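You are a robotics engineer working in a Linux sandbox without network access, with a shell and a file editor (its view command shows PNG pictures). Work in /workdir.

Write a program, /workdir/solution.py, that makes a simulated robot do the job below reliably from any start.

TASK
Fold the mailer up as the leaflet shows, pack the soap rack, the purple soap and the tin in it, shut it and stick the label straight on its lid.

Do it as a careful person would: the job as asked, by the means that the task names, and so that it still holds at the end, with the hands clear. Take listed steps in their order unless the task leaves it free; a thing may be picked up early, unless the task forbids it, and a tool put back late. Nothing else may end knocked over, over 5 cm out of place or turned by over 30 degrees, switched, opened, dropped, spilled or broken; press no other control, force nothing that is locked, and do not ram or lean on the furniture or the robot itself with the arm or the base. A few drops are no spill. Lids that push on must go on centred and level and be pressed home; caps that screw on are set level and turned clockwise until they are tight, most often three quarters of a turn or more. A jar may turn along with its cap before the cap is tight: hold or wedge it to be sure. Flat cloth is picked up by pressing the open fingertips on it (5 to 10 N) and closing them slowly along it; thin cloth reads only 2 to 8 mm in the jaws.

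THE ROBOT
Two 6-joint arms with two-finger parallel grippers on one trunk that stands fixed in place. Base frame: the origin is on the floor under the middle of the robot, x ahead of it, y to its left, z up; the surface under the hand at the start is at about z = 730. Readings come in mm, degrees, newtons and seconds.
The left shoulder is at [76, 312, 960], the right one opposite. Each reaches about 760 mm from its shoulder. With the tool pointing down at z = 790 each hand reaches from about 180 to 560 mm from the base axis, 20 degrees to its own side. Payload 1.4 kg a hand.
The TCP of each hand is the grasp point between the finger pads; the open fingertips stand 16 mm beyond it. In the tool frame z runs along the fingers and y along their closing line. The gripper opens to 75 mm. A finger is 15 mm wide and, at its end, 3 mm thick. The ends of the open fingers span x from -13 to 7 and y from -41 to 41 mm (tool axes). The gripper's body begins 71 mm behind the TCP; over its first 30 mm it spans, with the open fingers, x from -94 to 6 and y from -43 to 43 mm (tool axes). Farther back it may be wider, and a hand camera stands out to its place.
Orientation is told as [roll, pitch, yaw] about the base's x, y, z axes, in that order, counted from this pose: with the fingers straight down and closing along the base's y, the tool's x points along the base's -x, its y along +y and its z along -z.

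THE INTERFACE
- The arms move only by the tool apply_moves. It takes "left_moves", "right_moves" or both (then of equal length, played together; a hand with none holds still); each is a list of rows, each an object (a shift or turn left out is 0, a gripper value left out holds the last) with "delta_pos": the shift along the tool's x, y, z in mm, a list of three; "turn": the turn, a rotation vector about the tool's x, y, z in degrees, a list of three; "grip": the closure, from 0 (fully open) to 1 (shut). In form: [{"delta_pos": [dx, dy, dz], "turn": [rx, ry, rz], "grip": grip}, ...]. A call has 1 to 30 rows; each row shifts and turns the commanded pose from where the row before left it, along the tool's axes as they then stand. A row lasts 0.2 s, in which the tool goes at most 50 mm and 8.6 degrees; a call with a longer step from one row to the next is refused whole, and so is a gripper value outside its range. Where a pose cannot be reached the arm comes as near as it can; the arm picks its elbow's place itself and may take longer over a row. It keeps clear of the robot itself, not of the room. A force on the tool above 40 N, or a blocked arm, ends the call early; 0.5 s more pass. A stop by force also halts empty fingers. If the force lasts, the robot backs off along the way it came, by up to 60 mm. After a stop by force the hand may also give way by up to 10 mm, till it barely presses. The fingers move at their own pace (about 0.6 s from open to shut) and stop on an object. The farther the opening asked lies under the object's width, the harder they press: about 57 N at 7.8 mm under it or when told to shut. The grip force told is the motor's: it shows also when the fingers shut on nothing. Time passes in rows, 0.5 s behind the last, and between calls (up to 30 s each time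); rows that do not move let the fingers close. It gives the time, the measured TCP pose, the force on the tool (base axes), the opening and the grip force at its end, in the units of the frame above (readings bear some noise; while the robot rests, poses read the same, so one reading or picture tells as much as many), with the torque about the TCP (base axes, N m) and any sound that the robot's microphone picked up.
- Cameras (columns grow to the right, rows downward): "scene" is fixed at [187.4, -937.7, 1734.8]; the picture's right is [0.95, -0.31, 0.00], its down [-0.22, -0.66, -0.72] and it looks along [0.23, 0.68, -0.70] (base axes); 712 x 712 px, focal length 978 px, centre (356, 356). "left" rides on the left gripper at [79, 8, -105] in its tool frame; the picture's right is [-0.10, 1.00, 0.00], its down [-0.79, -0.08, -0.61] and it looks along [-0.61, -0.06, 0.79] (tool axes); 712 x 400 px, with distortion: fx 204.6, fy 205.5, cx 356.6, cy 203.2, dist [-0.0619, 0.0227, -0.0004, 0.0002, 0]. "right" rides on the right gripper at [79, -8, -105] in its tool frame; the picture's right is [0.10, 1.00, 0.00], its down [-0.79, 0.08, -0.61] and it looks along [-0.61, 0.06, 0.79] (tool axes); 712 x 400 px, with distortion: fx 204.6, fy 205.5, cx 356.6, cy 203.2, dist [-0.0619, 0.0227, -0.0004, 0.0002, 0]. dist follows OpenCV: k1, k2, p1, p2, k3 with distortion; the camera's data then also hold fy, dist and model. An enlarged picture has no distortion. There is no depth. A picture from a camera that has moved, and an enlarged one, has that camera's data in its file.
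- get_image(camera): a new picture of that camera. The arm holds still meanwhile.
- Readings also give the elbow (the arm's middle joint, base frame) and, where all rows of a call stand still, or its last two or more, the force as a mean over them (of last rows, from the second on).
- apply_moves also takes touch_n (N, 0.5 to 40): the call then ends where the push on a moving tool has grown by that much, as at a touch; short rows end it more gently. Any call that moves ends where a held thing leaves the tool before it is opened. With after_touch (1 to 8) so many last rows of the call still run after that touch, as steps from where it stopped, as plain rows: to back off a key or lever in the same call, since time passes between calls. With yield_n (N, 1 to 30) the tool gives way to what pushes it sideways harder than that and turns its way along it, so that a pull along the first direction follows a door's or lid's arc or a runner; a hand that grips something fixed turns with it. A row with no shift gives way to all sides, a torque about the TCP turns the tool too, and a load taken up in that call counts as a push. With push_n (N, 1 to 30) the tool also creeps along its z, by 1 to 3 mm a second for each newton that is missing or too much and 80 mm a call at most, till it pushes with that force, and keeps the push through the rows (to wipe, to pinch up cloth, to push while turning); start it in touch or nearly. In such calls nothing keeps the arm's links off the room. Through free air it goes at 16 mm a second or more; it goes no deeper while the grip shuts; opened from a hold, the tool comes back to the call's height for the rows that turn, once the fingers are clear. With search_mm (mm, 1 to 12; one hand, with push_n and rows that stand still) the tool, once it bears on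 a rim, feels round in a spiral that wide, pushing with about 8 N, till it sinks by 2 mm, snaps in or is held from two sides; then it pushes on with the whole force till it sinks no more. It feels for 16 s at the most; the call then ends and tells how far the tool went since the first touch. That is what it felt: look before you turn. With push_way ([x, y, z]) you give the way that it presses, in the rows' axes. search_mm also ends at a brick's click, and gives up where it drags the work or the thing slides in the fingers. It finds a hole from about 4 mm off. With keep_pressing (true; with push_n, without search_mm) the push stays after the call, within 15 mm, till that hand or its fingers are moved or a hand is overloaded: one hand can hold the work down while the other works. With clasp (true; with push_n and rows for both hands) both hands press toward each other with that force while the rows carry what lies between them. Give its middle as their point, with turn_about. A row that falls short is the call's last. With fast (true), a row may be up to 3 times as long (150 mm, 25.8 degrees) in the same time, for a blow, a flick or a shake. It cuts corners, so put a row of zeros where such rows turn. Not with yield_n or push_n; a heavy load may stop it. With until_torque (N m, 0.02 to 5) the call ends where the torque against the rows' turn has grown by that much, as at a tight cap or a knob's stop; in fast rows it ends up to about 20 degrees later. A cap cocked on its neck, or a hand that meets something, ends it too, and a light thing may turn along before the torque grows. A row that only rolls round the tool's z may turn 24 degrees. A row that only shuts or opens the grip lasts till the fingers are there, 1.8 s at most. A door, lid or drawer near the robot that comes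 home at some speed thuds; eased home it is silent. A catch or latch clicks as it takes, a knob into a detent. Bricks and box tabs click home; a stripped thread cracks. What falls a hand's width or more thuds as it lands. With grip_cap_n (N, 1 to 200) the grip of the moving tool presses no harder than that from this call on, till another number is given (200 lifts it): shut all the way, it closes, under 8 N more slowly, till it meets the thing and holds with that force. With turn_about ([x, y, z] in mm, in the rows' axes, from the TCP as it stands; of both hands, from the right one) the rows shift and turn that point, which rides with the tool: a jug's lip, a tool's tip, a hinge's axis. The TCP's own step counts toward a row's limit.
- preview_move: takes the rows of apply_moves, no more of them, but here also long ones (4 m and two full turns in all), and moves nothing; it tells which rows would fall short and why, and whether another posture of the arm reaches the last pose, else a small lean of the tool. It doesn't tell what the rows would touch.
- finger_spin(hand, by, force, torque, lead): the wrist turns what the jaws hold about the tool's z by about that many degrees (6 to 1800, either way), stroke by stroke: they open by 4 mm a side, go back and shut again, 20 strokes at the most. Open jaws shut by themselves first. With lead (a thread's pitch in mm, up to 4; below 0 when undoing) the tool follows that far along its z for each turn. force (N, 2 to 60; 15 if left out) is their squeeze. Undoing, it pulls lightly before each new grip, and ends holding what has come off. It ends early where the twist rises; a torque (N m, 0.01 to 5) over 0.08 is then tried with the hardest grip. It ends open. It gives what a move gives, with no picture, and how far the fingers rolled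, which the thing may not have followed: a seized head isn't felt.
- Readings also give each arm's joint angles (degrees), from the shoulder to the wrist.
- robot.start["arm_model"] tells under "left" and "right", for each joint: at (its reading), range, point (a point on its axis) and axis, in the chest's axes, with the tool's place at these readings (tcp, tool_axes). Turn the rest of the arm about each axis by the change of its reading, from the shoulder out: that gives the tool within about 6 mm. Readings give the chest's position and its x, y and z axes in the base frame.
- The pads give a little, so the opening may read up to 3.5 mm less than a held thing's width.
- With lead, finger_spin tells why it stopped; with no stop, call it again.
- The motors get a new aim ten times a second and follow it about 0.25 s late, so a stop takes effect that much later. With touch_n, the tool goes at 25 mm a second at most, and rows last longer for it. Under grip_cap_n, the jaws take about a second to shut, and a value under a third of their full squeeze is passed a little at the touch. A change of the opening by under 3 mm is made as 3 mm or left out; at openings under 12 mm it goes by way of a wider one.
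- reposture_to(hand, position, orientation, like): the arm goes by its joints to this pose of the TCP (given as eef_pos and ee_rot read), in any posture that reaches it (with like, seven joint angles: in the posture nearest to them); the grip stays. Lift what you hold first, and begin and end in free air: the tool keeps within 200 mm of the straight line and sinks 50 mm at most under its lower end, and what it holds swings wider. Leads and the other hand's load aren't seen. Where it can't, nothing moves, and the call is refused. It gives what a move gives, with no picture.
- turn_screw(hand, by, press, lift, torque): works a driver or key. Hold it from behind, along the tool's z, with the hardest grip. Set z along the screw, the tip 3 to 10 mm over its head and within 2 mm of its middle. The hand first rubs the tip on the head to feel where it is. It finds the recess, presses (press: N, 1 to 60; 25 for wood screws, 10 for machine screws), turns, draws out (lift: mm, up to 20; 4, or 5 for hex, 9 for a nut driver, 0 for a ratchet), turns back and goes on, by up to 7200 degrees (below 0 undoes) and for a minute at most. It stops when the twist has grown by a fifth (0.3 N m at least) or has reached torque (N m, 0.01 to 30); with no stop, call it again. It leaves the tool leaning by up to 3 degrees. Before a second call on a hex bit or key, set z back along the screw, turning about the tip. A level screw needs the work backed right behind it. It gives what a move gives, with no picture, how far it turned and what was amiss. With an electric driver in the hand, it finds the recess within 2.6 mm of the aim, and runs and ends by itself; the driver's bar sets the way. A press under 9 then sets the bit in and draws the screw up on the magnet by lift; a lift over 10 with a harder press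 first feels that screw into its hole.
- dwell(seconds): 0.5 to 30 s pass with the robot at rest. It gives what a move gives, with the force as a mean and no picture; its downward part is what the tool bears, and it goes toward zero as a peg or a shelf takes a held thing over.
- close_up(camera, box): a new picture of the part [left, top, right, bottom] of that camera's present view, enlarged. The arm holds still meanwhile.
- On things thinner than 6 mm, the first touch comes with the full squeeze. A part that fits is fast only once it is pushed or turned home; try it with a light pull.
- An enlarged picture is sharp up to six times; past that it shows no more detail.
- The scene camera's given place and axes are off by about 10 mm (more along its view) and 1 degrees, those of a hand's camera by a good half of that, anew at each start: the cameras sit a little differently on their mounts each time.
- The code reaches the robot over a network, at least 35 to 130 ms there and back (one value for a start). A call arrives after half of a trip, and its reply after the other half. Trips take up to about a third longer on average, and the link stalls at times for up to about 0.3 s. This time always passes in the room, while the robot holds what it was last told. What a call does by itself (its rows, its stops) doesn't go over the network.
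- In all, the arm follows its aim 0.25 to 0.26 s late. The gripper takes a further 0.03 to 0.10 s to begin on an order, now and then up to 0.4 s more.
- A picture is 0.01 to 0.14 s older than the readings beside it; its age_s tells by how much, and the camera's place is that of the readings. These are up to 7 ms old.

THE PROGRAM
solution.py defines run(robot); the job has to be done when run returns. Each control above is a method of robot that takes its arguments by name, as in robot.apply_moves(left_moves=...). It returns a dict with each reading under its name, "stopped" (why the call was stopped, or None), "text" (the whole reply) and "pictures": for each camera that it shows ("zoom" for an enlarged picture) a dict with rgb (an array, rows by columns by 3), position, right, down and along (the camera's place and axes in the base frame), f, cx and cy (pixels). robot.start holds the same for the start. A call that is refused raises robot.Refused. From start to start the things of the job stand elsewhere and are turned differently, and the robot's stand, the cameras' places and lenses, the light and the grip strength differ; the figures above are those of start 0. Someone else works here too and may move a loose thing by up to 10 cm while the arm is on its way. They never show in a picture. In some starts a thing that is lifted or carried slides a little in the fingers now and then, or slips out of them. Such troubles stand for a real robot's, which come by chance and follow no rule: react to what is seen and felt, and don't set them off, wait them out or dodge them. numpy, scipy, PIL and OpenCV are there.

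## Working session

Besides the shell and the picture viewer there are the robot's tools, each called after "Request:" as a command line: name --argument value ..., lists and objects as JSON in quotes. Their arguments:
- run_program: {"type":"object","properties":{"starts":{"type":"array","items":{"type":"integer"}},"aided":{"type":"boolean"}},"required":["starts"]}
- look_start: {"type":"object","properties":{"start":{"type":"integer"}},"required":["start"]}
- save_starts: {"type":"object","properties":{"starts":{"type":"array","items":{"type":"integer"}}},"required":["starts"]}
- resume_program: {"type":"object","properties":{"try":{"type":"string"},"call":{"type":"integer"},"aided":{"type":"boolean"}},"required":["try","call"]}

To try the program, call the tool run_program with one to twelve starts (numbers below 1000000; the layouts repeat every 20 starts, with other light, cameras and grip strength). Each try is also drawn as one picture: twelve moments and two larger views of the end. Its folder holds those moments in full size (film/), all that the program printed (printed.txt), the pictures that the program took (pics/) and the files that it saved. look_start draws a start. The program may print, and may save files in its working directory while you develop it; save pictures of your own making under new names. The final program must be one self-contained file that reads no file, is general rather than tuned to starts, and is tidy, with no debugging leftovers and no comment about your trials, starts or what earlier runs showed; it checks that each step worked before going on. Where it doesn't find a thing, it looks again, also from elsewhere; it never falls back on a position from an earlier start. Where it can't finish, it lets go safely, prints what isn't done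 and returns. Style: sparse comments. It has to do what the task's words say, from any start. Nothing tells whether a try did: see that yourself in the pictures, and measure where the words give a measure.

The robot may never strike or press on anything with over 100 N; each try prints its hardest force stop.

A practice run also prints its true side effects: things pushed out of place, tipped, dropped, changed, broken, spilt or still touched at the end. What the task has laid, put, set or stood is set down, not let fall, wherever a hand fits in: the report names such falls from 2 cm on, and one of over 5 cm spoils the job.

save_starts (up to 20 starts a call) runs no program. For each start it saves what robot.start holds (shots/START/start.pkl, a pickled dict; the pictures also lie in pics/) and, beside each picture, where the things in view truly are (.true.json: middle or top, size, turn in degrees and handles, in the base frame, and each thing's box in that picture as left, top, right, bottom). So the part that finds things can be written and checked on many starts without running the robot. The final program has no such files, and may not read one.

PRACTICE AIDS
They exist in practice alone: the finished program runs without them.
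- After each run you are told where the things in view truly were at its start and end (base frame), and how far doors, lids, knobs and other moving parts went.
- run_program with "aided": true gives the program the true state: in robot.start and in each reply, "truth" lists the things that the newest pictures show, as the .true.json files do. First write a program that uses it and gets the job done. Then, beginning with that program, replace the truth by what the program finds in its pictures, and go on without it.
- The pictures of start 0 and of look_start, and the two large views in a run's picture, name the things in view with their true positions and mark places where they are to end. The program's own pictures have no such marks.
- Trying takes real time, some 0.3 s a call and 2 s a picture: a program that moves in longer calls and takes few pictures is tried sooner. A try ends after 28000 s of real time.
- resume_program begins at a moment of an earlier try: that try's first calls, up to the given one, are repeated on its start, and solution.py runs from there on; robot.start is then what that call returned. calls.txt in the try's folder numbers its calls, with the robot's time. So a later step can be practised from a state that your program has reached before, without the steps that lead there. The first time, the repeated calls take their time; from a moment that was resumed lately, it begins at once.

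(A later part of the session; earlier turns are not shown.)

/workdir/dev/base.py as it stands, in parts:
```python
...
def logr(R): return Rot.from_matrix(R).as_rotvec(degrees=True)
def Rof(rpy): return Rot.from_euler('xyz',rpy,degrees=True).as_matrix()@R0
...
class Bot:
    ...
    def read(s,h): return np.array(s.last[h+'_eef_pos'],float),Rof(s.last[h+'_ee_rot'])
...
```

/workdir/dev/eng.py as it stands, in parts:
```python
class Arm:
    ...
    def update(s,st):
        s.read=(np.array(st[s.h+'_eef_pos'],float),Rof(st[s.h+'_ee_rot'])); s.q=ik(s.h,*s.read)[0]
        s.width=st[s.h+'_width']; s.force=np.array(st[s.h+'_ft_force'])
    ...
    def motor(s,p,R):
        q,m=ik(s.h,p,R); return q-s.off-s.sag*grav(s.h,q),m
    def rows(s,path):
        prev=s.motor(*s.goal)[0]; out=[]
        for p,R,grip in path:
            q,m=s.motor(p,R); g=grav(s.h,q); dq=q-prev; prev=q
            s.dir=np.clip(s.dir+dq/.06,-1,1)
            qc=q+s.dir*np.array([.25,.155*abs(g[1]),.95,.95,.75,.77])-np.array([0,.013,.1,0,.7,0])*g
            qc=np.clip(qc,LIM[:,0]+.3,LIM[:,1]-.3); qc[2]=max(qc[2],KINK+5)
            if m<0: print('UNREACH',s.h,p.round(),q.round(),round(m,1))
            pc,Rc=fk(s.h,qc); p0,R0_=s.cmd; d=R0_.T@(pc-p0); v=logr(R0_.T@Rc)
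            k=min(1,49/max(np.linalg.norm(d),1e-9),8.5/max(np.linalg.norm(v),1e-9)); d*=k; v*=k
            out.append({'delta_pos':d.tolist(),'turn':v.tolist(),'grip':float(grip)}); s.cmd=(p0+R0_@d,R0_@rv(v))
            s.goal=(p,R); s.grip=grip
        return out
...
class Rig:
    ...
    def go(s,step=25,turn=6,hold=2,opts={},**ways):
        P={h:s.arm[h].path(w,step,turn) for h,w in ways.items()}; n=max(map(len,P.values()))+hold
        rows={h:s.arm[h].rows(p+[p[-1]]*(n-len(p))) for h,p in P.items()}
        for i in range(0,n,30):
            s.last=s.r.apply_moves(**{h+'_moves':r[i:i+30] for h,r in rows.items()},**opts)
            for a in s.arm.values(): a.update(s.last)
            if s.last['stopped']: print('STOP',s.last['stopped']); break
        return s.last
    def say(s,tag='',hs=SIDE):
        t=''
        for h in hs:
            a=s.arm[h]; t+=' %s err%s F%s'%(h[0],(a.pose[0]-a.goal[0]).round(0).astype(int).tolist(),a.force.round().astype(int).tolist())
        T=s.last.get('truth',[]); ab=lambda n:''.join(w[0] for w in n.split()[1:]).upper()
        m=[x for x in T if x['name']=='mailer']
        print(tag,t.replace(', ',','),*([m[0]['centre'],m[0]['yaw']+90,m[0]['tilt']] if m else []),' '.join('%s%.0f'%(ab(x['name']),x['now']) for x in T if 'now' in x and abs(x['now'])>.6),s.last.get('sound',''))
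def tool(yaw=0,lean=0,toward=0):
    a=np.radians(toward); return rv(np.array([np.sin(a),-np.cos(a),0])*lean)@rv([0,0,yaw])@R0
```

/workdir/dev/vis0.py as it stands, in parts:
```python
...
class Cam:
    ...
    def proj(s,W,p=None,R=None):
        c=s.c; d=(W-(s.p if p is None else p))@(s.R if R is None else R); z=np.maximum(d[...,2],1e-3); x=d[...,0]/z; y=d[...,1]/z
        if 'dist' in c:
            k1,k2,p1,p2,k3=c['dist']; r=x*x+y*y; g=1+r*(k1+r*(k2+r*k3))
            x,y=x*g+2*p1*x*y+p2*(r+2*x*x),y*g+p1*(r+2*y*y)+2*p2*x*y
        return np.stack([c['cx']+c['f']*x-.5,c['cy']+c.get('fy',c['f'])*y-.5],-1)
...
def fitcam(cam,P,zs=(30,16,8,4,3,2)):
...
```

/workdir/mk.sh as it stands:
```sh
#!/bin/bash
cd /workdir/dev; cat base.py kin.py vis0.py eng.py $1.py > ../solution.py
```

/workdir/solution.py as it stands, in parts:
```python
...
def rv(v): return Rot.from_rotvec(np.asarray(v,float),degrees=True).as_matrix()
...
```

Request:
run_program --starts '[1]' --aided true

```text
start 1: the program ran to its end; ended at 118 s after 38 calls; force stops 0; side effects: sp box is still touched; picture: runs/006_start1/film.png
truly, at the start (base frame, mm): mailer middle [452.0, -55.0, 731.0], turned -89.0 degrees; soap rack middle [564.0, 272.0, 750.0], turned -83.0 degrees; mailer inside top [456.0, -55.0, 733.0], turned -89.0 degrees; purple soap middle [397.0, 243.0, 750.0], turned -76.0 degrees; tin middle [480.0, 258.0, 750.0], turned -90.0 degrees; label middle [453.0, -390.0, 806.0], turned -90.0 degrees; mailer right front ear middle [375.0, -157.0, 731.0], turned to -0.0 degrees (shut 90.0, open 0.0); mailer front wall middle [372.0, -57.0, 731.0], turned to -0.0 degrees (shut 90.0, open 0.0); mailer right outer wall middle [454.0, -173.0, 731.0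], turned to -0.0 degrees (shut 90.0, open 0.0); mailer right wall top middle [455.0, -211.0, 731.0], turned to -0.0 degrees (shut 90.0, open 0.0); mailer left front ear middle [371.0, 43.0, 731.0], turned to -0.0 degrees (shut 90.0, open 0.0); mailer right inner wall middle [456.0, -248.0, 731.0], turned to -0.0 degrees (shut 90.0, open 0.0); mailer right back ear middle [532.0, -154.0, 731.0], turned to 0.0 degrees (shut 90.0, open 0.0); mailer back wall middle [532.0, -54.0, 731.0], turned to -0.0 degrees (shut 90.0, open 0.0); mailer left outer wall middle [449.0, 63.0, 731.0], turned to -0.0 degrees (shut 90.0, open 0.0); mailer left wall top middle [449.0, 100.0, 731.0], turned to 0.0 degrees (shut 90.0, open 0.0)
truly, at the end (base frame, mm): mailer middle [453.0, -56.0, 731.0], turned -89.0 degrees; soap rack middle [564.0, 272.0, 750.0], turned -83.0 degrees; mailer inside top [457.0, -56.0, 733.0], turned -89.0 degrees; purple soap middle [397.0, 243.0, 750.0], turned -76.0 degrees; tin middle [480.0, 258.0, 750.0], turned -90.0 degrees; label middle [453.0, -390.0, 806.0], turned -90.0 degrees; mailer left outer wall middle [450.0, 62.0, 731.0], turned to 0.0 degrees (shut 90.0, open 0.0); mailer left back ear middle [529.0, 45.0, 731.0], turned to 0.0 degrees (shut 90.0, open 0.0); mailer front wall middle [373.0, -58.0, 732.0], turned to -0.0 degrees (shut 90.0, open 0.0); mailer right front ear middle [376.0, -158.0, 732.0], turned to -0.0 degrees (shut 90.0, open 0.0); mailer back wall middle [533.0, -55.0, 731.0], turned to 0.0 degrees (shut 90.0, open 0.0); mailer left wall top middle [449.0, 99.0, 732.0], turned to -0.0 degrees (shut 90.0, open 0.0); mailer left front ear middle [372.0, 42.0, 731.0], turned to 0.0 degrees (shut 90.0, open 0.0); mailer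 left inner wall middle [449.0, 136.0, 732.0], turned to -0.0 degrees (shut 90.0, open 0.0); mailer left lid wing middle [608.0, 44.0, 731.0], turned to 0.0 degrees (shut 90.0, open 0.0); mailer right outer wall middle [455.0, -174.0, 732.0], turned to -0.0 degrees (shut 90.0, open 0.0)
truly, parts that move: mailer right front ear turns from 90 (shut) to 0 (open) degrees: -0 at the start, -0 to -0 on the way, -0 at the end; mailer front wall turns from 90 (shut) to 0 (open) degrees: -0 at the start, -0 to -0 on the way, -0 at the end; mailer right outer wall turns from 90 (shut) to 0 (open) degrees: -0 at the start, -0 to -0 on the way, -0 at the end; mailer right wall top turns from 90 (shut) to 0 (open) degrees: -0 at the start, -0 to -0 on the way, 0 at the end; mailer left front ear turns from 90 (shut) to 0 (open) degrees: -0 at the start, -0 to -0 on the way, 0 at the end; mailer right inner wall turns from 90 (shut) to 0 (open) degrees: -0 at the start, -0 to -0 on the way, -0 at the end; mailer right back ear turns from 90 (shut) to 0 (open) degrees: 0 at the start, 0 to 0 on the way, 0 at the end; mailer back wall turns from 90 (shut) to 0 (open) degrees: -0 at the start, -0 to -0 on the way, 0 at the end
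.  98. 119.] -1.7
UNREACH right [ 362. -102.  790.] [ 31.  20. 134.  10.  99. 120.] -2.4
UNREACH right [ 355. -103.  790.] [ 32.  19. 135.  10.  99. 120.] -3.2
UNREACH right [ 347. -103.  790.] [ 33.  18. 137.  10.  99. 121.] -4.0
UNREACH right [ 347. -103.  790.] [ 33.  18. 137.  10.  99. 121.] -4.0
UNREACH right [ 347. -103.  790.] [ 33.  18. 137.  10.  99. 121.] -4.0
-100  [452.0, -56.0, 731.0] 1.0 0  
UNREACH right [ 355. -103.  790.] [ 32.  19. 135.  10.  99. 120.] -3.2
UNREACH right [ 362. -102.  790.] [ 31.  20. 134.  10.  99. 120.] -2.4
UNREACH right [ 370. -102.  790.] [ 31.  21. 132.  11.  98. 119.] -1.7
UNREACH right [ 377. -102.  790.] [ 30.  22. 131.  11.  98. 118.] -1.0
UNREACH right [ 385. -102.  790.] [ 29.  23. 129.  12.  98. 117.] -0.4
-25  [452.0, -56.0, 731.0] 1.0 0  
UNREACH right [ 385. -102.  790.] [ 29.  23. 129.  12.  98. 117.] -0.4
UNREACH right [ 377. -102.  790.] [ 30.  22. 131.  11.  98. 118.] -1.0
UNREACH right [ 370. -102.  790.] [ 31.  21. 132.  11.  98. 119.] -1.7
UNREACH right [ 362. -102.  790.] [ 31.  20. 134.  10.  99. 120.] -2.4
UNREACH right [ 355. -103.  790.] [ 32.  19. 135.  10.  99. 120.] -3.2
UNREACH right [ 347. -103.  790.] [ 33.  18. 137.  10.  99. 121.] -4.0
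UNREACH right [ 347. -103.  790.] [ 33.  18. 137.  10.  99. 121.] -4.0
UNREACH right [ 347. -103.  790.] [ 33.  18. 137.  10.  99. 121.] -4.0
-100  [452.0, -56.0, 731.0] 1.0 0  
UNREACH right [ 355. -103.  790.] [ 32.  19. 135.  10.  99. 120.] -3.2
UNREACH right [ 363. -102.  790.] [ 31.  20. 134.  10.  99. 119.] -2.4
UNREACH right [ 371. -102.  790.] [ 31.  21. 132.  11.  98. 119.] -1.6
UNREACH right [ 379. -102.  790.] [ 30.  22. 130.  11.  98. 118.] -0.9
UNREACH right [ 387. -102.  790.] [ 29.  23. 129.  12.  98. 117.] -0.2
-5  [452.0, -56.0, 731.0] 1.0 0  
UNREACH right [ 387. -102.  790.] [ 29.  23. 129.  12.  98. 117.] -0.2
UNREACH right [ 379. -102.  790.] [ 30.  22. 130.  11.  98. 118.] -0.9
UNREACH right [ 371. -102.  790.] [ 31.  21. 132.  11.  98. 119.] -1.6
UNREACH right [ 363. -102.  790.] [ 31.  20. 134.  10.  99. 119.] -2.4
UNREACH right [ 355. -103.  790.] [ 32.  19. 135.  10.  99. 120.] -3.2
UNREACH right [ 347. -103.  790.] [ 33.  18. 137.  10.  99. 121.] -4.0
UNREACH right [ 347. -103.  790.] [ 33.  18. 137.  10.  99. 121.] -4.0
UNREACH right [ 347. -103.  790.] [ 33.  18. 137.  10.  99. 121.] -4.0
-100  [452.0, -56.0, 731.0] 1.0 0  
t3  [452.0, -56.0, 731.0] 1.0 0  
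t10  [452.0, -56.0, 731.0] 1.0 0  
t30  [453.0, -56.0, 731.0] 1.0 0
```

```bash
cd /workdir; grep -v UNREACH runs/006_start1/printed.txt | head -20; grep -c UNREACH runs/006_start1/printed.txt; python3 -c "
import cv2,numpy as np,glob
f=sorted(glob.glob('runs/006_start1/pics/*zoom.png'))
cv2.imwrite('v/a.png',np.hstack([cv2.resize(cv2.imread(x),None,fx=.7,fy=.7) for x in f]))"
```

```text
pin  l err[1,-1,12] F[-3,3,8] [452.0, -55.0, 731.0] 1.0 0  
down  r err[-6,-1,2] F[-1,-2,10] [452.0, -55.0, 731.0] 1.0 0  
hov  r err[-1,3,1] F[-3,-2,3] [452.0, -55.0, 731.0] 1.0 0  
in  r err[-6,1,0] F[-5,-1,2] [452.0, -56.0, 731.0] 1.0 0  
8  r err[-2,3,1] F[-1,0,-4] [452.0, -56.0, 731.0] 1.0 0  
20  r err[-2,2,0] F[-1,0,-4] [452.0, -56.0, 731.0] 1.0 0  
down  r err[-1,0,5] F[-10,-5,19] [452.0, -56.0, 731.0] 1.0 0  
hov  r err[-6,-2,0] F[-12,-4,14] [452.0, -56.0, 731.0] 1.0 0  
in  r err[-16,-4,-2] F[-22,-10,23] [452.0, -56.0, 731.0] 1.0 0  
8  r err[2,6,2] F[0,0,-3] [452.0, -56.0, 731.0] 1.0 0  
20  r err[1,2,0] F[-1,-1,-5] [452.0, -56.0, 731.0] 1.0 0  
down  r err[-6,-2,4] F[-6,-3,16] [452.0, -56.0, 731.0] 1.0 0  
hov  r err[-9,-2,-1] F[-10,-6,13] [452.0, -56.0, 731.0] 1.0 0  
in  r err[-19,-3,-2] F[-12,-7,19] [452.0, -56.0, 731.0] 1.0 0  
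8  r err[-4,3,1] F[-1,-1,-2] [452.0, -56.0, 731.0] 1.0 0  
20  r err[-1,5,1] F[-1,0,-5] [452.0, -56.0, 731.0] 1.0 0  
-70  [452.0, -56.0, 731.0] 1.0 0  
-100  [452.0, -56.0, 731.0] 1.0 0  
-47  [452.0, -56.0, 731.0] 1.0 0  
-100  [452.0, -56.0, 731.0] 1.0 0  
191
```

View /workdir/v/a.png

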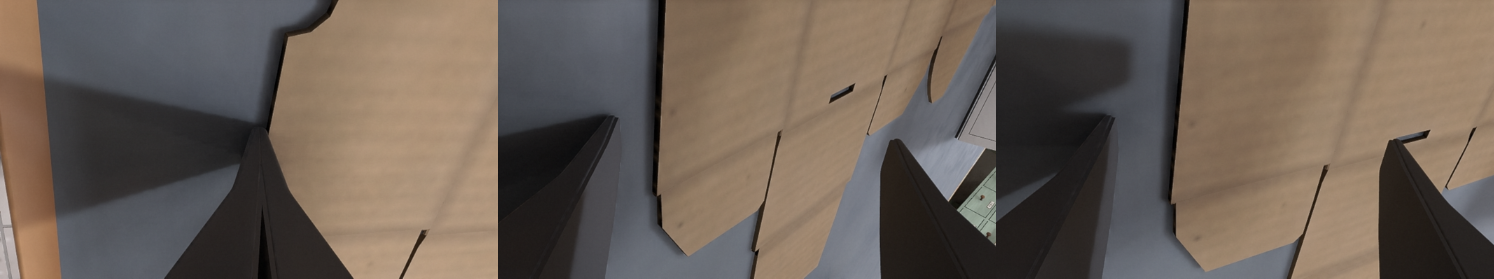

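```bash
cd /workdir; python3 - <<'EOF'
import re
s=open('dev/eng.py').read()
s=s.replace("if m<0: print('UNREACH',s.h,p.round(),q.round(),round(m,1))","if m<0 and not warned: warned=True; print('UNREACH',s.h,p.round(),q.round(),round(m,1))").replace("prev=s.motor(*s.goal)[0]; out=[]","prev=s.motor(*s.goal)[0]; out=[]; warned=False")
open('dev/eng.py','w').write(s)
EOF
cat > dev/t.py <<'EOF'
for f in('base','kin','vis0','eng'): exec(open(f'dev/{f}.py').read())
ims=[]
for s in (1,12,19):
    L=pickle.load(open(f'runs/004_start{s}/e2.pkl','rb')); P=np.load('dev/poses.npy')[s]
    cam=Cam(L[0]['pictures']['scene']); (p,R),res,uv,ok=fitcam(cam,P,(40,25,16,8,4,3,2)); print(len(res),np.median(abs(res)),p-cam.p)
    X,Y=np.meshgrid(np.arange(200,950,1.5),np.arange(500,-600,-1.5)); uv=cam.proj(np.stack([X,Y,X*0+730],-1),p,R).astype('f4')
    im=cv2.remap(cam.rgb[...,::-1].copy(),uv[...,0],uv[...,1],cv2.INTER_LINEAR)
    for x in range(300,950,100): cv2.line(im,(int((x-200)/1.5),0),(int((x-200)/1.5),800),(0,255,255),1)
    for y in range(-500,500,100): cv2.line(im,(0,int((500-y)/1.5)),(800,int((500-y)/1.5)),(0,255,255) if y else (0,0,255),1)
    ims.append(im)
cv2.imwrite('v/a.png',np.hstack(ims))
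EOF
python3 dev/t.py
```

```text
227 0.21138526563088877 [-1.57910552 -5.87347704 -0.43683295]
225 0.2807392669877554 [-0.91451261  2.79454445  6.11070741]
166 0.1896170650298858 [-11.11821225   3.16200319   3.4347972 ]
```

View /workdir/v/a.png

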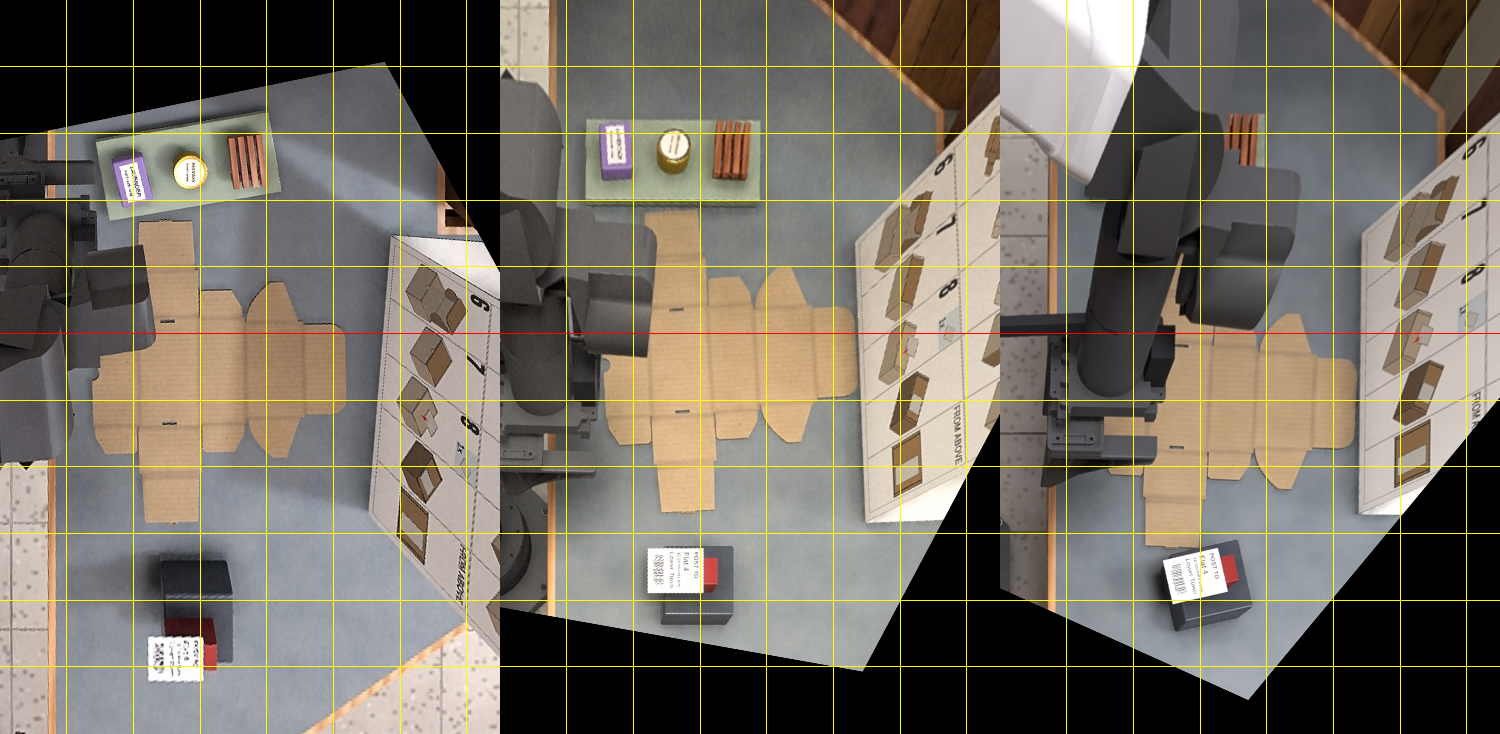

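```bash
cd /workdir
cat > dev/e4.py <<'EOF'
def run(robot):
    g=Rig(robot); L,Rr=g.arm['left'],g.arm['right']; LOG=[]
    L.off=np.array([-0.28,-0.5,0.08,-0.31,-0.18,0.04]); Rr.off=np.array([0.55,-1.09,0.51,-1.26,1.86,0.91])
    for a in (L,Rr): a.goal=a.pose
    def B(x,y,z):
        m=g.last['truth'][0]; return np.array([*m['centre'][:2],730])+rv([0,0,m['yaw']+90])@[x,y,z]
    def tip(P,R,gr=1,sd=-1): return (P-R[:,2]*16+sd*R[:,1]*37.5*(1-gr),R,gr)
    def shot(tag):
        r=robot.get_image(camera='right'); r.update(state=g.last,tag=tag,cmd=Rr.cmd,goal=Rr.goal,pose=Rr.pose); LOG.append(r)
    g.go(left=[([260,330,960],tool())])
    for gr in (0,1):
        g.go(right=[tip(B(-100,-140,120),tool(0),gr)],hold=5); LOG.append(robot.close_up(camera='right',box=[266,150,446,250])); shot(('air',gr))
    for yaw,lean,tw,gr in ((0,0,0,1),(0,25,0,1),(0,20,180,1),(0,30,90,1),(60,0,0,1),(60,25,-30,1),(60,50,-30,1),(60,50,-30,0),(60,25,-30,0)):
        TR=tool(yaw,lean,tw); P=np.array([345.,-215,730])
        g.go(right=[tip(P+[0,0,30],TR,gr)])
        for z in (10,0,-10):
            g.go(step=4,right=[tip(P+[0,0,z],TR,gr)]); shot((yaw,lean,tw,gr,z))
        g.go(right=[tip(P+[0,0,30],TR,gr)])
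    pickle.dump(LOG,open('e4.pkl','wb'))
    TL=tool(-20,15,-60)
    g.go(right=[([300,-200,850],tool(30),1)])
    P=B(25,40,0); g.go(left=[tip(B(0,150,120),TL),tip(P+[0,0,25],TL)])
    g.go(step=5,left=[tip(P+[0,0,-6],TL)]); g.say('pin',['left'])
    g.go(step=8,left=[tip(P+[-115,0,-6],TL)]); g.say('drag',['left'])
    TR=tool(60,40,20)
    g.go(right=[tip(B(-130,-45,80),TR),tip(B(-130,-45,-5),TR)]); g.say('below',['right'])
    for x,z in ((-105,-8),(-100,10),(-90,30)):
        g.go(step=5,right=[tip(B(x,-45,z),TR)]); g.say((x,z),['right'])
    robot.get_image(camera='scene')
    TR=tool(60,15,20)
    for x in (-70,-100,-47,-100,-25,-100,-5,-100):
        g.go(step=8,right=[tip(B(x,-45,45),TR)]); g.say(x,['right'])
    robot.get_image(camera='scene')
    for t in (3,10,30):
        g.last=robot.dwell(seconds=t); g.say('t%d'%t,[])
EOF
./mk.sh e4
```

```text
(no output)
```

Request:
run_program --starts '[1]' --aided true

```text
start 1: the program ran to its end; ended at 171 s after 100 calls; force stops 0; side effects: sp box is still touched; picture: runs/007_start1/film.png
truly, at the start (base frame, mm): mailer middle [452.0, -55.0, 731.0], turned -89.0 degrees; soap rack middle [564.0, 272.0, 750.0], turned -83.0 degrees; mailer inside top [456.0, -55.0, 733.0], turned -89.0 degrees; purple soap middle [397.0, 243.0, 750.0], turned -76.0 degrees; tin middle [480.0, 258.0, 750.0], turned -90.0 degrees; label middle [453.0, -390.0, 806.0], turned -90.0 degrees; mailer right front ear middle [375.0, -157.0, 731.0], turned to -0.0 degrees (shut 90.0, open 0.0); mailer front wall middle [372.0, -57.0, 731.0], turned to -0.0 degrees (shut 90.0, open 0.0); mailer right outer wall middle [454.0, -173.0, 731.0], turned to -0.0 degrees (shut 90.0, open 0.0); mailer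 right wall top middle [455.0, -211.0, 731.0], turned to -0.0 degrees (shut 90.0, open 0.0); mailer left front ear middle [371.0, 43.0, 731.0], turned to -0.0 degrees (shut 90.0, open 0.0); mailer right inner wall middle [456.0, -248.0, 731.0], turned to -0.0 degrees (shut 90.0, open 0.0); mailer right back ear middle [532.0, -154.0, 731.0], turned to 0.0 degrees (shut 90.0, open 0.0); mailer back wall middle [532.0, -54.0, 731.0], turned to -0.0 degrees (shut 90.0, open 0.0); mailer left outer wall middle [449.0, 63.0, 731.0], turned to -0.0 degrees (shut 90.0, open 0.0); mailer left wall top middle [449.0, 100.0, 731.0], turned to 0.0 degrees (shut 90.0, open 0.0)
truly, at the end (base frame, mm): mailer middle [400.0, -60.0, 731.0], turned -83.0 degrees; soap rack middle [564.0, 272.0, 750.0], turned -83.0 degrees; mailer inside top [404.0, -60.0, 733.0], turned -83.0 degrees; purple soap middle [397.0, 243.0, 750.0], turned -76.0 degrees; tin middle [480.0, 258.0, 750.0], turned -90.0 degrees; label middle [453.0, -390.0, 806.0], turned -90.0 degrees; mailer left outer wall middle [385.0, 57.0, 731.0], turned to 0.0 degrees (shut 90.0, open 0.0); mailer front wall middle [321.0, -70.0, 732.0], turned to 0.0 degrees (shut 90.0, open 0.0); mailer left front ear middle [310.0, 29.0, 732.0], turned to 0.0 degrees (shut 90.0, open 0.0); mailer back wall middle [480.0, -50.0, 732.0], turned to -0.0 degrees (shut 90.0, open 0.0); mailer left wall top middle [380.0, 94.0, 732.0], turned to 0.0 degrees (shut 90.0, open 0.0); mailer left back ear middle [465.0, 49.0, 732.0], turned to 0.0 degrees (shut 90.0, open 0.0); mailer left inner wall middle [376.0, 131.0, 732.0], turned to -0.0 degrees (shut 90.0, open 0.0); mailer right front ear middle [335.0, -169.0, 732.0], turned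 to 0.0 degrees (shut 90.0, open 0.0); mailer right outer wall middle [415.0, -177.0, 732.0], turned to -0.0 degrees (shut 90.0, open 0.0); mailer right back ear middle [491.0, -149.0, 732.0], turned to 0.0 degrees (shut 90.0, open 0.0)
truly, parts that move: mailer right front ear turns from 90 (shut) to 0 (open) degrees: -0 at the start, -0 to -0 on the way, 0 at the end; mailer front wall turns from 90 (shut) to 0 (open) degrees: -0 at the start, -0 to -0 on the way, 0 at the end; mailer right outer wall turns from 90 (shut) to 0 (open) degrees: -0 at the start, -0 to -0 on the way, -0 at the end; mailer right wall top turns from 90 (shut) to 0 (open) degrees: -0 at the start, -0 to -0 on the way, 0 at the end; mailer left front ear turns from 90 (shut) to 0 (open) degrees: -0 at the start, -0 to -0 on the way, 0 at the end; mailer right inner wall turns from 90 (shut) to 0 (open) degrees: -0 at the start, -0 to -0 on the way, -0 at the end; mailer right back ear turns from 90 (shut) to 0 (open) degrees: 0 at the start, 0 to 0 on the way, 0 at the end; mailer back wall turns from 90 (shut) to 0 (open) degrees: -0 at the start, -0 to -0 on the way, -0 at the end
pin  l err[1,-2,8] F[0,0,6] [452.0, -55.0, 731.0] 1.0 0  
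drag  l err[18,-8,11] F[7,-4,0] [405.0, -60.0, 731.0] 7.0 0  
below  r err[0,-3,63] F[0,-1,3] [405.0, -60.0, 731.0] 7.0 0  
(-105, -8)  r err[0,-1,60] F[-4,-3,2] [405.0, -60.0, 731.0] 7.0 0  
(-100, 10)  r err[5,5,61] F[-1,1,-4] [405.0, -60.0, 731.0] 7.0 0  
(-90, 30)  r err[5,5,61] F[-1,0,-5] [405.0, -60.0, 731.0] 7.0 0  
-70  r err[7,6,64] F[-5,-3,-1] [404.0, -60.0, 731.0] 7.0 0  
-100  r err[2,3,61] F[5,3,0] [404.0, -60.0, 732.0] 7.0 0  
-47  r err[-21,0,63] F[-6,-3,-1] [404.0, -60.0, 732.0] 7.0 0  
-100  r err[-20,1,61] F[4,3,0] [404.0, -60.0, 732.0] 7.0 0  
-25  r err[-43,-2,62] F[-5,-3,0] [403.0, -60.0, 732.0] 7.0 0  
-100  r err[-40,0,62] F[4,3,1] [403.0, -60.0, 732.0] 7.0 0  
-5  r err[-62,-4,62] F[-6,-3,0] [403.0, -60.0, 732.0] 7.0 0  
-100  r err[-59,-4,61] F[4,3,0] [403.0, -60.0, 732.0] 7.0 0  
t3  [402.0, -60.0, 732.0] 7.0 0  
t10  [402.0, -60.0, 732.0] 7.0 0  
t30  [400.0, -60.0, 731.0] 7.0 0
```

```bash
cd /workdir; head -5 runs/007_start1/printed.txt; ls runs/007_start1/pics | grep scene; python3 -c "
import cv2,numpy as np,glob
f=sorted(glob.glob('runs/007_start1/pics/*scene.png'))[1:]
cv2.imwrite('v/a.png',np.hstack([cv2.imread(x) for x in f]))"
cat > dev/t.py <<'EOF'
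for f in('base','kin','vis0','eng'): exec(open(f'dev/{f}.py').read())
np.set_printoptions(linewidth=200,suppress=True)
L=pickle.load(open('runs/007_start1/e4.pkl','rb')); P=np.load('dev/poses.npy')[1]
cv2.imwrite('v/b.png',np.hstack([L[i]['pictures']['zoom']['rgb'][...,::-1] for i in (0,2)]))
print({k:v for k,v in L[0]['pictures']['zoom'].items() if k!='rgb'})
for r in L:
    if 'tag' not in r: continue
    h='right'; cam=Cam(r['pictures'][h]); (p,R),res,uv,ok=fitcam(cam,P)
    st=r['state']; tp=np.array(st[h+'_eef_pos']); tR=Rof(st[h+'_ee_rot'])
    m=(tR.T@(cam.p-tp)+[-3.36,-1.05,4.29],rv([-0.24,0.16,0.38])@tR.T@cam.R)
    TR=R@m[1].T; T=p-TR@m[0]; w=st[h+'_width']/2
    C=np.array([[x,y,16] for x in(-8,7) for y in (-w-3,w+3)])@TR.T+T
    print(r['tag'],len(res),np.median(abs(res)).round(2),'true-goal',(T-r['goal'][0]).round(1),'true-model',(T-r['pose'][0]).round(1),logr(TR@r['pose'][1].T).round(1),'low',(C[:,2].min()-730).round(1),st[h+'_ft_force'],st[h+'_width'])
EOF
python3 dev/t.py
```

```text
pin  l err[1,-2,8] F[0,0,6] [452.0, -55.0, 731.0] 1.0 0  
drag  l err[18,-8,11] F[7,-4,0] [405.0, -60.0, 731.0] 7.0 0  
below  r err[0,-3,63] F[0,-1,3] [405.0, -60.0, 731.0] 7.0 0  
(-105, -8)  r err[0,-1,60] F[-4,-3,2] [405.0, -60.0, 731.0] 7.0 0  
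(-100, 10)  r err[5,5,61] F[-1,1,-4] [405.0, -60.0, 731.0] 7.0 0  
000_scene.json
000_scene.png
106_scene.json
106_scene.png
117_scene.json
117_scene.png
{'position': array([ 277.7, -243.2,  972.7]), 'right': array([-0.1101,  0.9934,  0.0328]), 'down': array([0.7965, 0.0685, 0.6008]), 'along': array([ 0.5946,  0.0923, -0.7987]), 'f': 797.3, 'cx': 358.4, 'cy': 211.3, 'age_s': 0.043}
('air', 0) 219 0.13 true-goal [-0.3  3.4  0.6] true-model [-1.6  2.3  1.1] [ 0.4  0.2 -0.1] low 120.2 [-0.7, 0.7, 2.6] 75.1
('air', 1) 191 0.11 true-goal [-0.9  2.7  2.1] true-model [-0.7  0.4  0.7] [ 0.3  0.1 -0.3] low 122.1 [-5.7, -2.4, -0.2] 0.0
(0, 0, 0, 1, 10) 160 0.16 true-goal [-1.5  3.   0.4] true-model [-2.1  1.6  1. ] [ 0.4  0.4 -0.1] low 10.4 [-0.2, 1.1, 2.7] 0.0
(0, 0, 0, 1, 0) 151 0.16 true-goal [-1.2  2.6  0.1] true-model [-2.2  1.4  1. ] [ 0.4  0.4 -0.1] low 0.0 [-0.1, 1.2, 3.9] 0.0
(0, 0, 0, 1, -10) 153 0.19 true-goal [-1.4  2.7 10.1] true-model [-2.4  1.5  1.5] [ 0.4  0.4 -0.1] low 0.0 [-1.3, 0.8, 11.0] 0.0
(0, 25, 0, 1, 10) 181 0.2 true-goal [-2.3  0.1 -0. ] true-model [-2.8  0.3 -0.1] [ 0.4  0.4 -0.1] low 7.0 [1.3, -0.2, 3.0] 0.0
(0, 25, 0, 1, 0) 174 0.2 true-goal [-4.7 -0.7  2.6] true-model [-3.  -0.1  0. ] [ 0.4  0.4 -0.1] low -0.4 [-1.6, -1.1, 10.7] 0.0
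(0, 25, 0, 1, -10) 175 0.21 true-goal [-4.4 -0.7 12.7] true-model [-2.9  0.1  0.6] [ 0.4  0.3 -0.1] low -0.3 [-6.4, -2.2, 26.7] 0.0
(0, 20, 180, 1, 10) 112 0.25 true-goal [-1.1  1.4  0.2] true-model [-0.5  2.   1.3] [ 0.4  0.1 -0.4] low 7.5 [-1.5, 0.3, 2.9] 0.0
(0, 20, 180, 1, 0) 97 0.2 true-goal [-2.6  1.3  2.7] true-model [-1.   2.   1.6] [ 0.4  0.1 -0.4] low -0.1 [-1.1, -0.1, 5.0] 0.0
(0, 20, 180, 1, -10) 90 0.16 true-goal [-1.7  1.4 12.7] true-model [-1.1  1.8  2.1] [ 0.4  0.2 -0.4] low -0.1 [-4.6, -1.0, 8.7] 0.0
(0, 30, 90, 1, 10) 163 0.15 true-goal [-1.7  0.7  0.2] true-model [-1.8  1.7  1.1] [ 0.8  0.2 -0.1] low 8.7 [-0.3, 0.2, 3.0] 0.0
(0, 30, 90, 1, 0) 153 0.18 true-goal [-2.6  0.8  0.6] true-model [-1.6  1.8  1.3] [ 0.8  0.2 -0. ] low -0.9 [-0.4, -0.5, 3.8] 0.0
(0, 30, 90, 1, -10) 157 0.13 true-goal [-3.   0.2 10.1] true-model [-1.6  0.3  1.7] [ 0.9  0.2 -0.4] low -1.2 [-2.4, -2.0, 10.2] 0.0
(60, 0, 0, 1, 10) 125 0.11 true-goal [-2.3 -0.9 -0.7] true-model [-1.1  0.8  0.1] [ 0.   0.3 -0.6] low 9.2 [-1.7, -0.2, 3.0] 0.0
(60, 0, 0, 1, 0) 142 1.01 true-goal [ 2.4 -1.4  2.3] true-model [ 1.1 -0.3  2.2] [ 3.8  2.  -0.3] low 1.9 [-0.4, -0.5, 2.6] 0.0
(60, 0, 0, 1, -10) 139 1.09 true-goal [ 2.  -1.2 12.2] true-model [ 1.  -0.7  2.8] [ 3.7  2.  -0.3] low 1.8 [-1.9, -0.8, 11.9] 0.0
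(60, 25, -30, 1, 10) 127 0.1 true-goal [-2.2 -0.7 -1. ] true-model [-1.8 -0.5 -0.8] [-0.2  0.5 -0.3] low 7.7 [1.4, -0.8, 2.9] 0.0
(60, 25, -30, 1, 0) 123 0.13 true-goal [-3.  -1.4  0.8] true-model [-1.6 -0.2 -0.7] [-0.4  0.4 -0.4] low -0.6 [-0.1, 0.4, 5.7] 0.0
(60, 25, -30, 1, -10) 124 0.12 true-goal [-3.5 -1.  11.4] true-model [-2.4  1.   0.4] [-0.4  0.4 -0.1] low -0.0 [-4.7, 1.7, 15.3] 0.0
(60, 50, -30, 1, 10) 115 0.16 true-goal [ 0.7  1.6 -0.3] true-model [-2.7 -1.6 -1.1] [-0.8  0.5 -0.5] low 7.4 [-1.2, -2.1, 3.3] 0.0
(60, 50, -30, 1, 0) 118 0.15 true-goal [0.5 1.  1.7] true-model [-2.6 -1.1 -1.4] [-0.8  0.4 -0.5] low -0.5 [-1.5, -0.9, 4.7] 0.0
(60, 50, -30, 1, -10) 114 0.17 true-goal [-0.8  1.7 11.2] true-model [-3.8  0.1 -0.7] [-0.9  0.4 -0.4] low -0.6 [-6.5, 0.5, 10.7] 0.0
(60, 50, -30, 0, 10) 92 0.14 true-goal [-5.9 -4.6 -2.5] true-model [-1.9  0.6 -1.6] [-0.5  0.3 -0. ] low 4.9 [-2.3, -1.4, 4.2] 75.1
(60, 50, -30, 0, 0) 90 0.12 true-goal [-5.1 -4.5  1.8] true-model [-2.2  0.5 -1.7] [-0.5  0.1  0. ] low -0.8 [-6.1, -1.2, 9.0] 74.8
(60, 50, -30, 0, -10) 77 0.17 true-goal [-5.5 -2.2 12.3] true-model [-2.4  0.8 -1.2] [-0.9  0.1  0.1] low -0.8 [-13.1, 0.6, 18.0] 74.5
(60, 25, -30, 0, 10) 68 0.13 true-goal [-2.   0.7 -2.4] true-model [-3.3  1.4 -2.3] [ 0.7 -1.9  0. ] low 5.5 [-0.2, 0.7, 3.4] 75.1
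(60, 25, -30, 0, 0) 67 0.1 true-goal [-1.3 -0.2  0.4] true-model [-1.4  1.2 -1.2] [0.3 0.1 0.1] low -0.7 [-0.3, 2.0, 5.9] 74.8
(60, 25, -30, 0, -10) 68 0.11 true-goal [-1.5  0.4 10.5] true-model [-1.7  1.5 -0.3] [0.4 0.  0.1] low -0.5 [-5.0, 1.1, 15.7] 74.8
```

View /workdir/v/a.png

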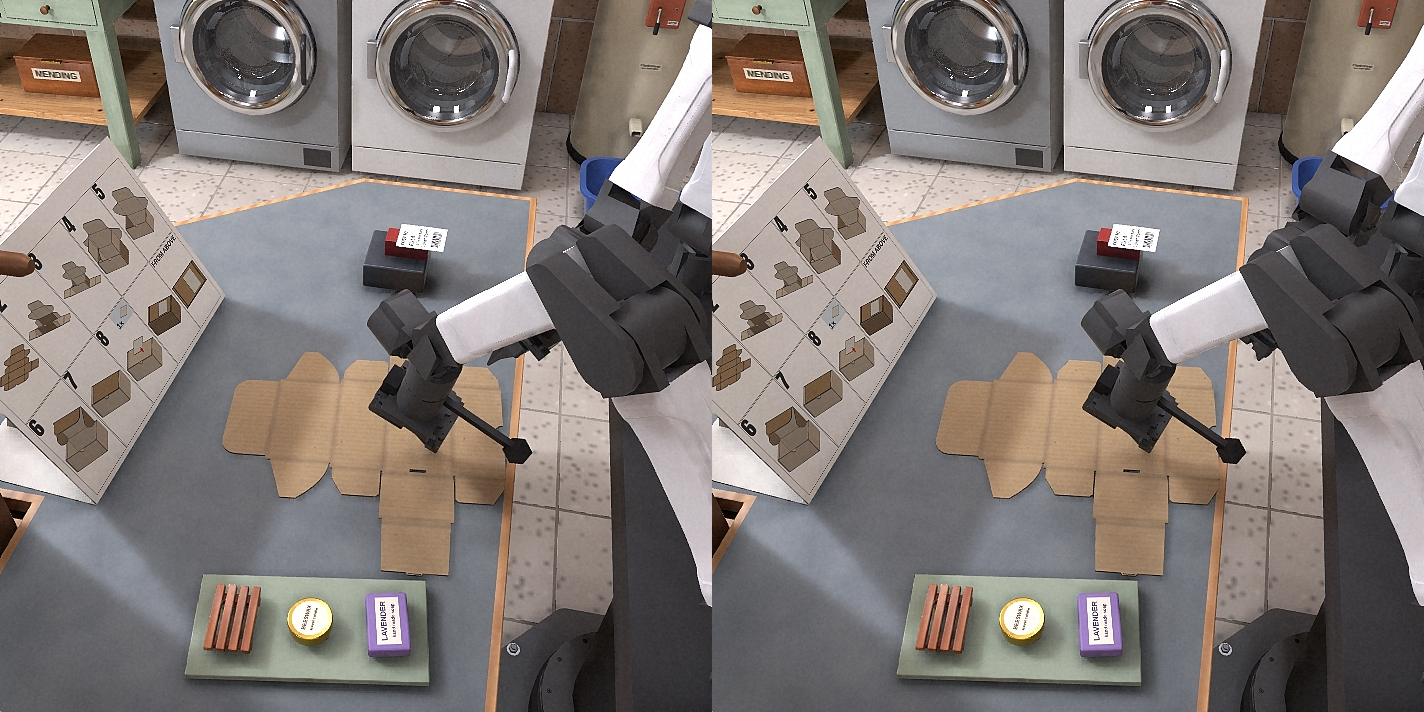

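View /workdir/v/b.png

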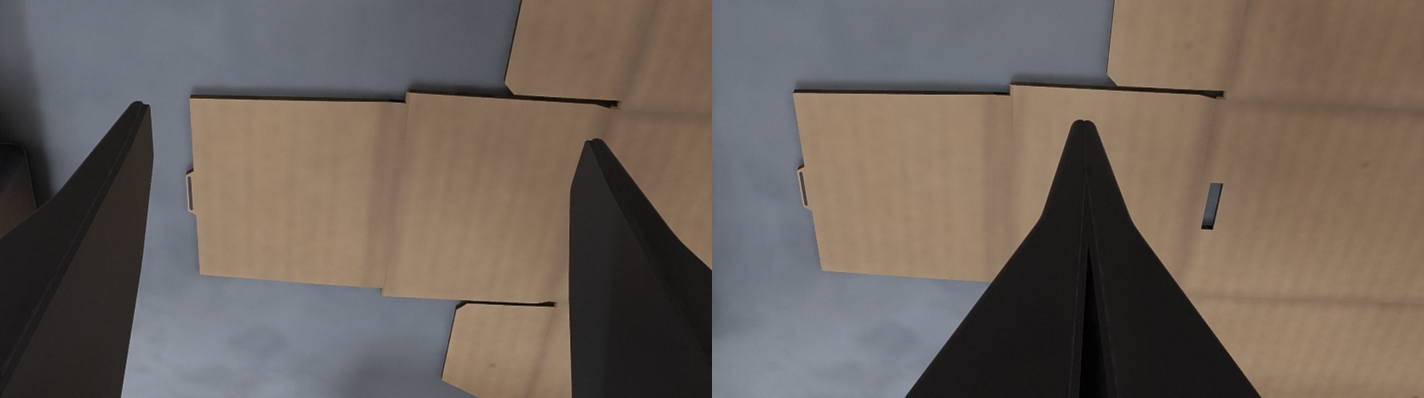

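```bash
cd /workdir
cat > dev/e5.py <<'EOF'
def run(robot):
    g=Rig(robot); L,Rr=g.arm['left'],g.arm['right']; LOG=[]
    L.off=np.array([-0.28,-0.5,0.08,-0.31,-0.18,0.04]); Rr.off=np.array([0.55,-1.09,0.51,-1.26,1.86,0.91])
    for a in (L,Rr): a.goal=a.pose
    def B(x,y,z):
        m=g.last['truth'][0]; return np.array([*m['centre'][:2],730])+rv([0,0,m['yaw']+90])@[x,y,z]
    def tip(P,R,gr=1,sd=1): return (P-R[:,2]*16+sd*R[:,1]*37.5*(1-gr),R,gr)
    def pv(**w):
        rows={}
        for h,(p,R,_) in w.items():
            p0,R0_=g.arm[h].cmd; rows[h+'_moves']=[{'delta_pos':(R0_.T@(p-p0)).tolist(),'turn':logr(R0_.T@R).tolist()}]
        return robot.preview_move(**rows)['text']
    print(pv(right=tip(B(-177,-50,80),tool(60,40,20))))
    TL=tool(-20,30,-70)
    g.go(right=[tip(B(-150,-100,120),tool(0))])
    P=B(10,50,0); g.go(left=[tip(B(0,150,120),TL),tip(P+[0,0,25],TL)])
    g.go(step=5,left=[tip(P+[0,0,-18],TL)]); g.say('pin',['left'])
    print(pv(right=tip(B(0,40,5),tool(0))))
    print(pv(right=tip(B(0,40,5),tool(0,40,90))))
    for lean,gr,dz,push in ((12,.5,0,12),(20,.5,1,16),(30,.5,2,16)):
        TR=rv([20,0,0])@tool(90,lean,0) if 0 else tool(90,lean,0)
        g.go(right=[tip(B(-119,-55,30),TR,gr)])
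        g.go(step=3,right=[tip(B(-119,-55,dz),TR,gr)]); g.say('down',['right'])
        g.go(step=3,right=[tip(B(-114+push,-55,dz),TR,gr)]); g.say('in',['right'])
        robot.close_up(camera='right',box=[256,130,456,240])
        for a in (5,12,25):
            r=69-push
            g.go(step=2,right=[tip(B(-45.5-r*np.cos(np.radians(a)),-55,dz+69*np.sin(np.radians(a))),TR,gr)]); g.say(a,['right'])
        if [x['now'] for x in g.last['truth'] if x['name']=='mailer front wall'][0]>8: break
    robot.get_image(camera='scene')
    TR=tool(60,25,60)
    g.go(step=8,right=[tip(B(-135,-55,30),tool(90,lean,0),gr),tip(B(-135,-55,10),TR),tip(B(-95,-55,10),TR)]); g.say('under',['right'])
    for x in (-70,-100,-47,-100,-25,-100,-5,-100):
        g.go(step=8,right=[tip(B(x,-55,45),TR)]); g.say(x,['right'])
    robot.get_image(camera='scene')
    for t in (3,10,30):
        g.last=robot.dwell(seconds=t); g.say('t%d'%t,[])
EOF
sed -i 's/def tip(P,R,gr=1,sd=1)/def tip(P,R,gr=1,sd=-1)/' dev/e5.py; ./mk.sh e5; python3 -c "
exec(open('solution.py').read()); print(tool(90,12,0).round(2))"
```

```text
[[-0.   -0.98  0.21]
 [-1.    0.    0.  ]
 [-0.   -0.21 -0.98]]
```

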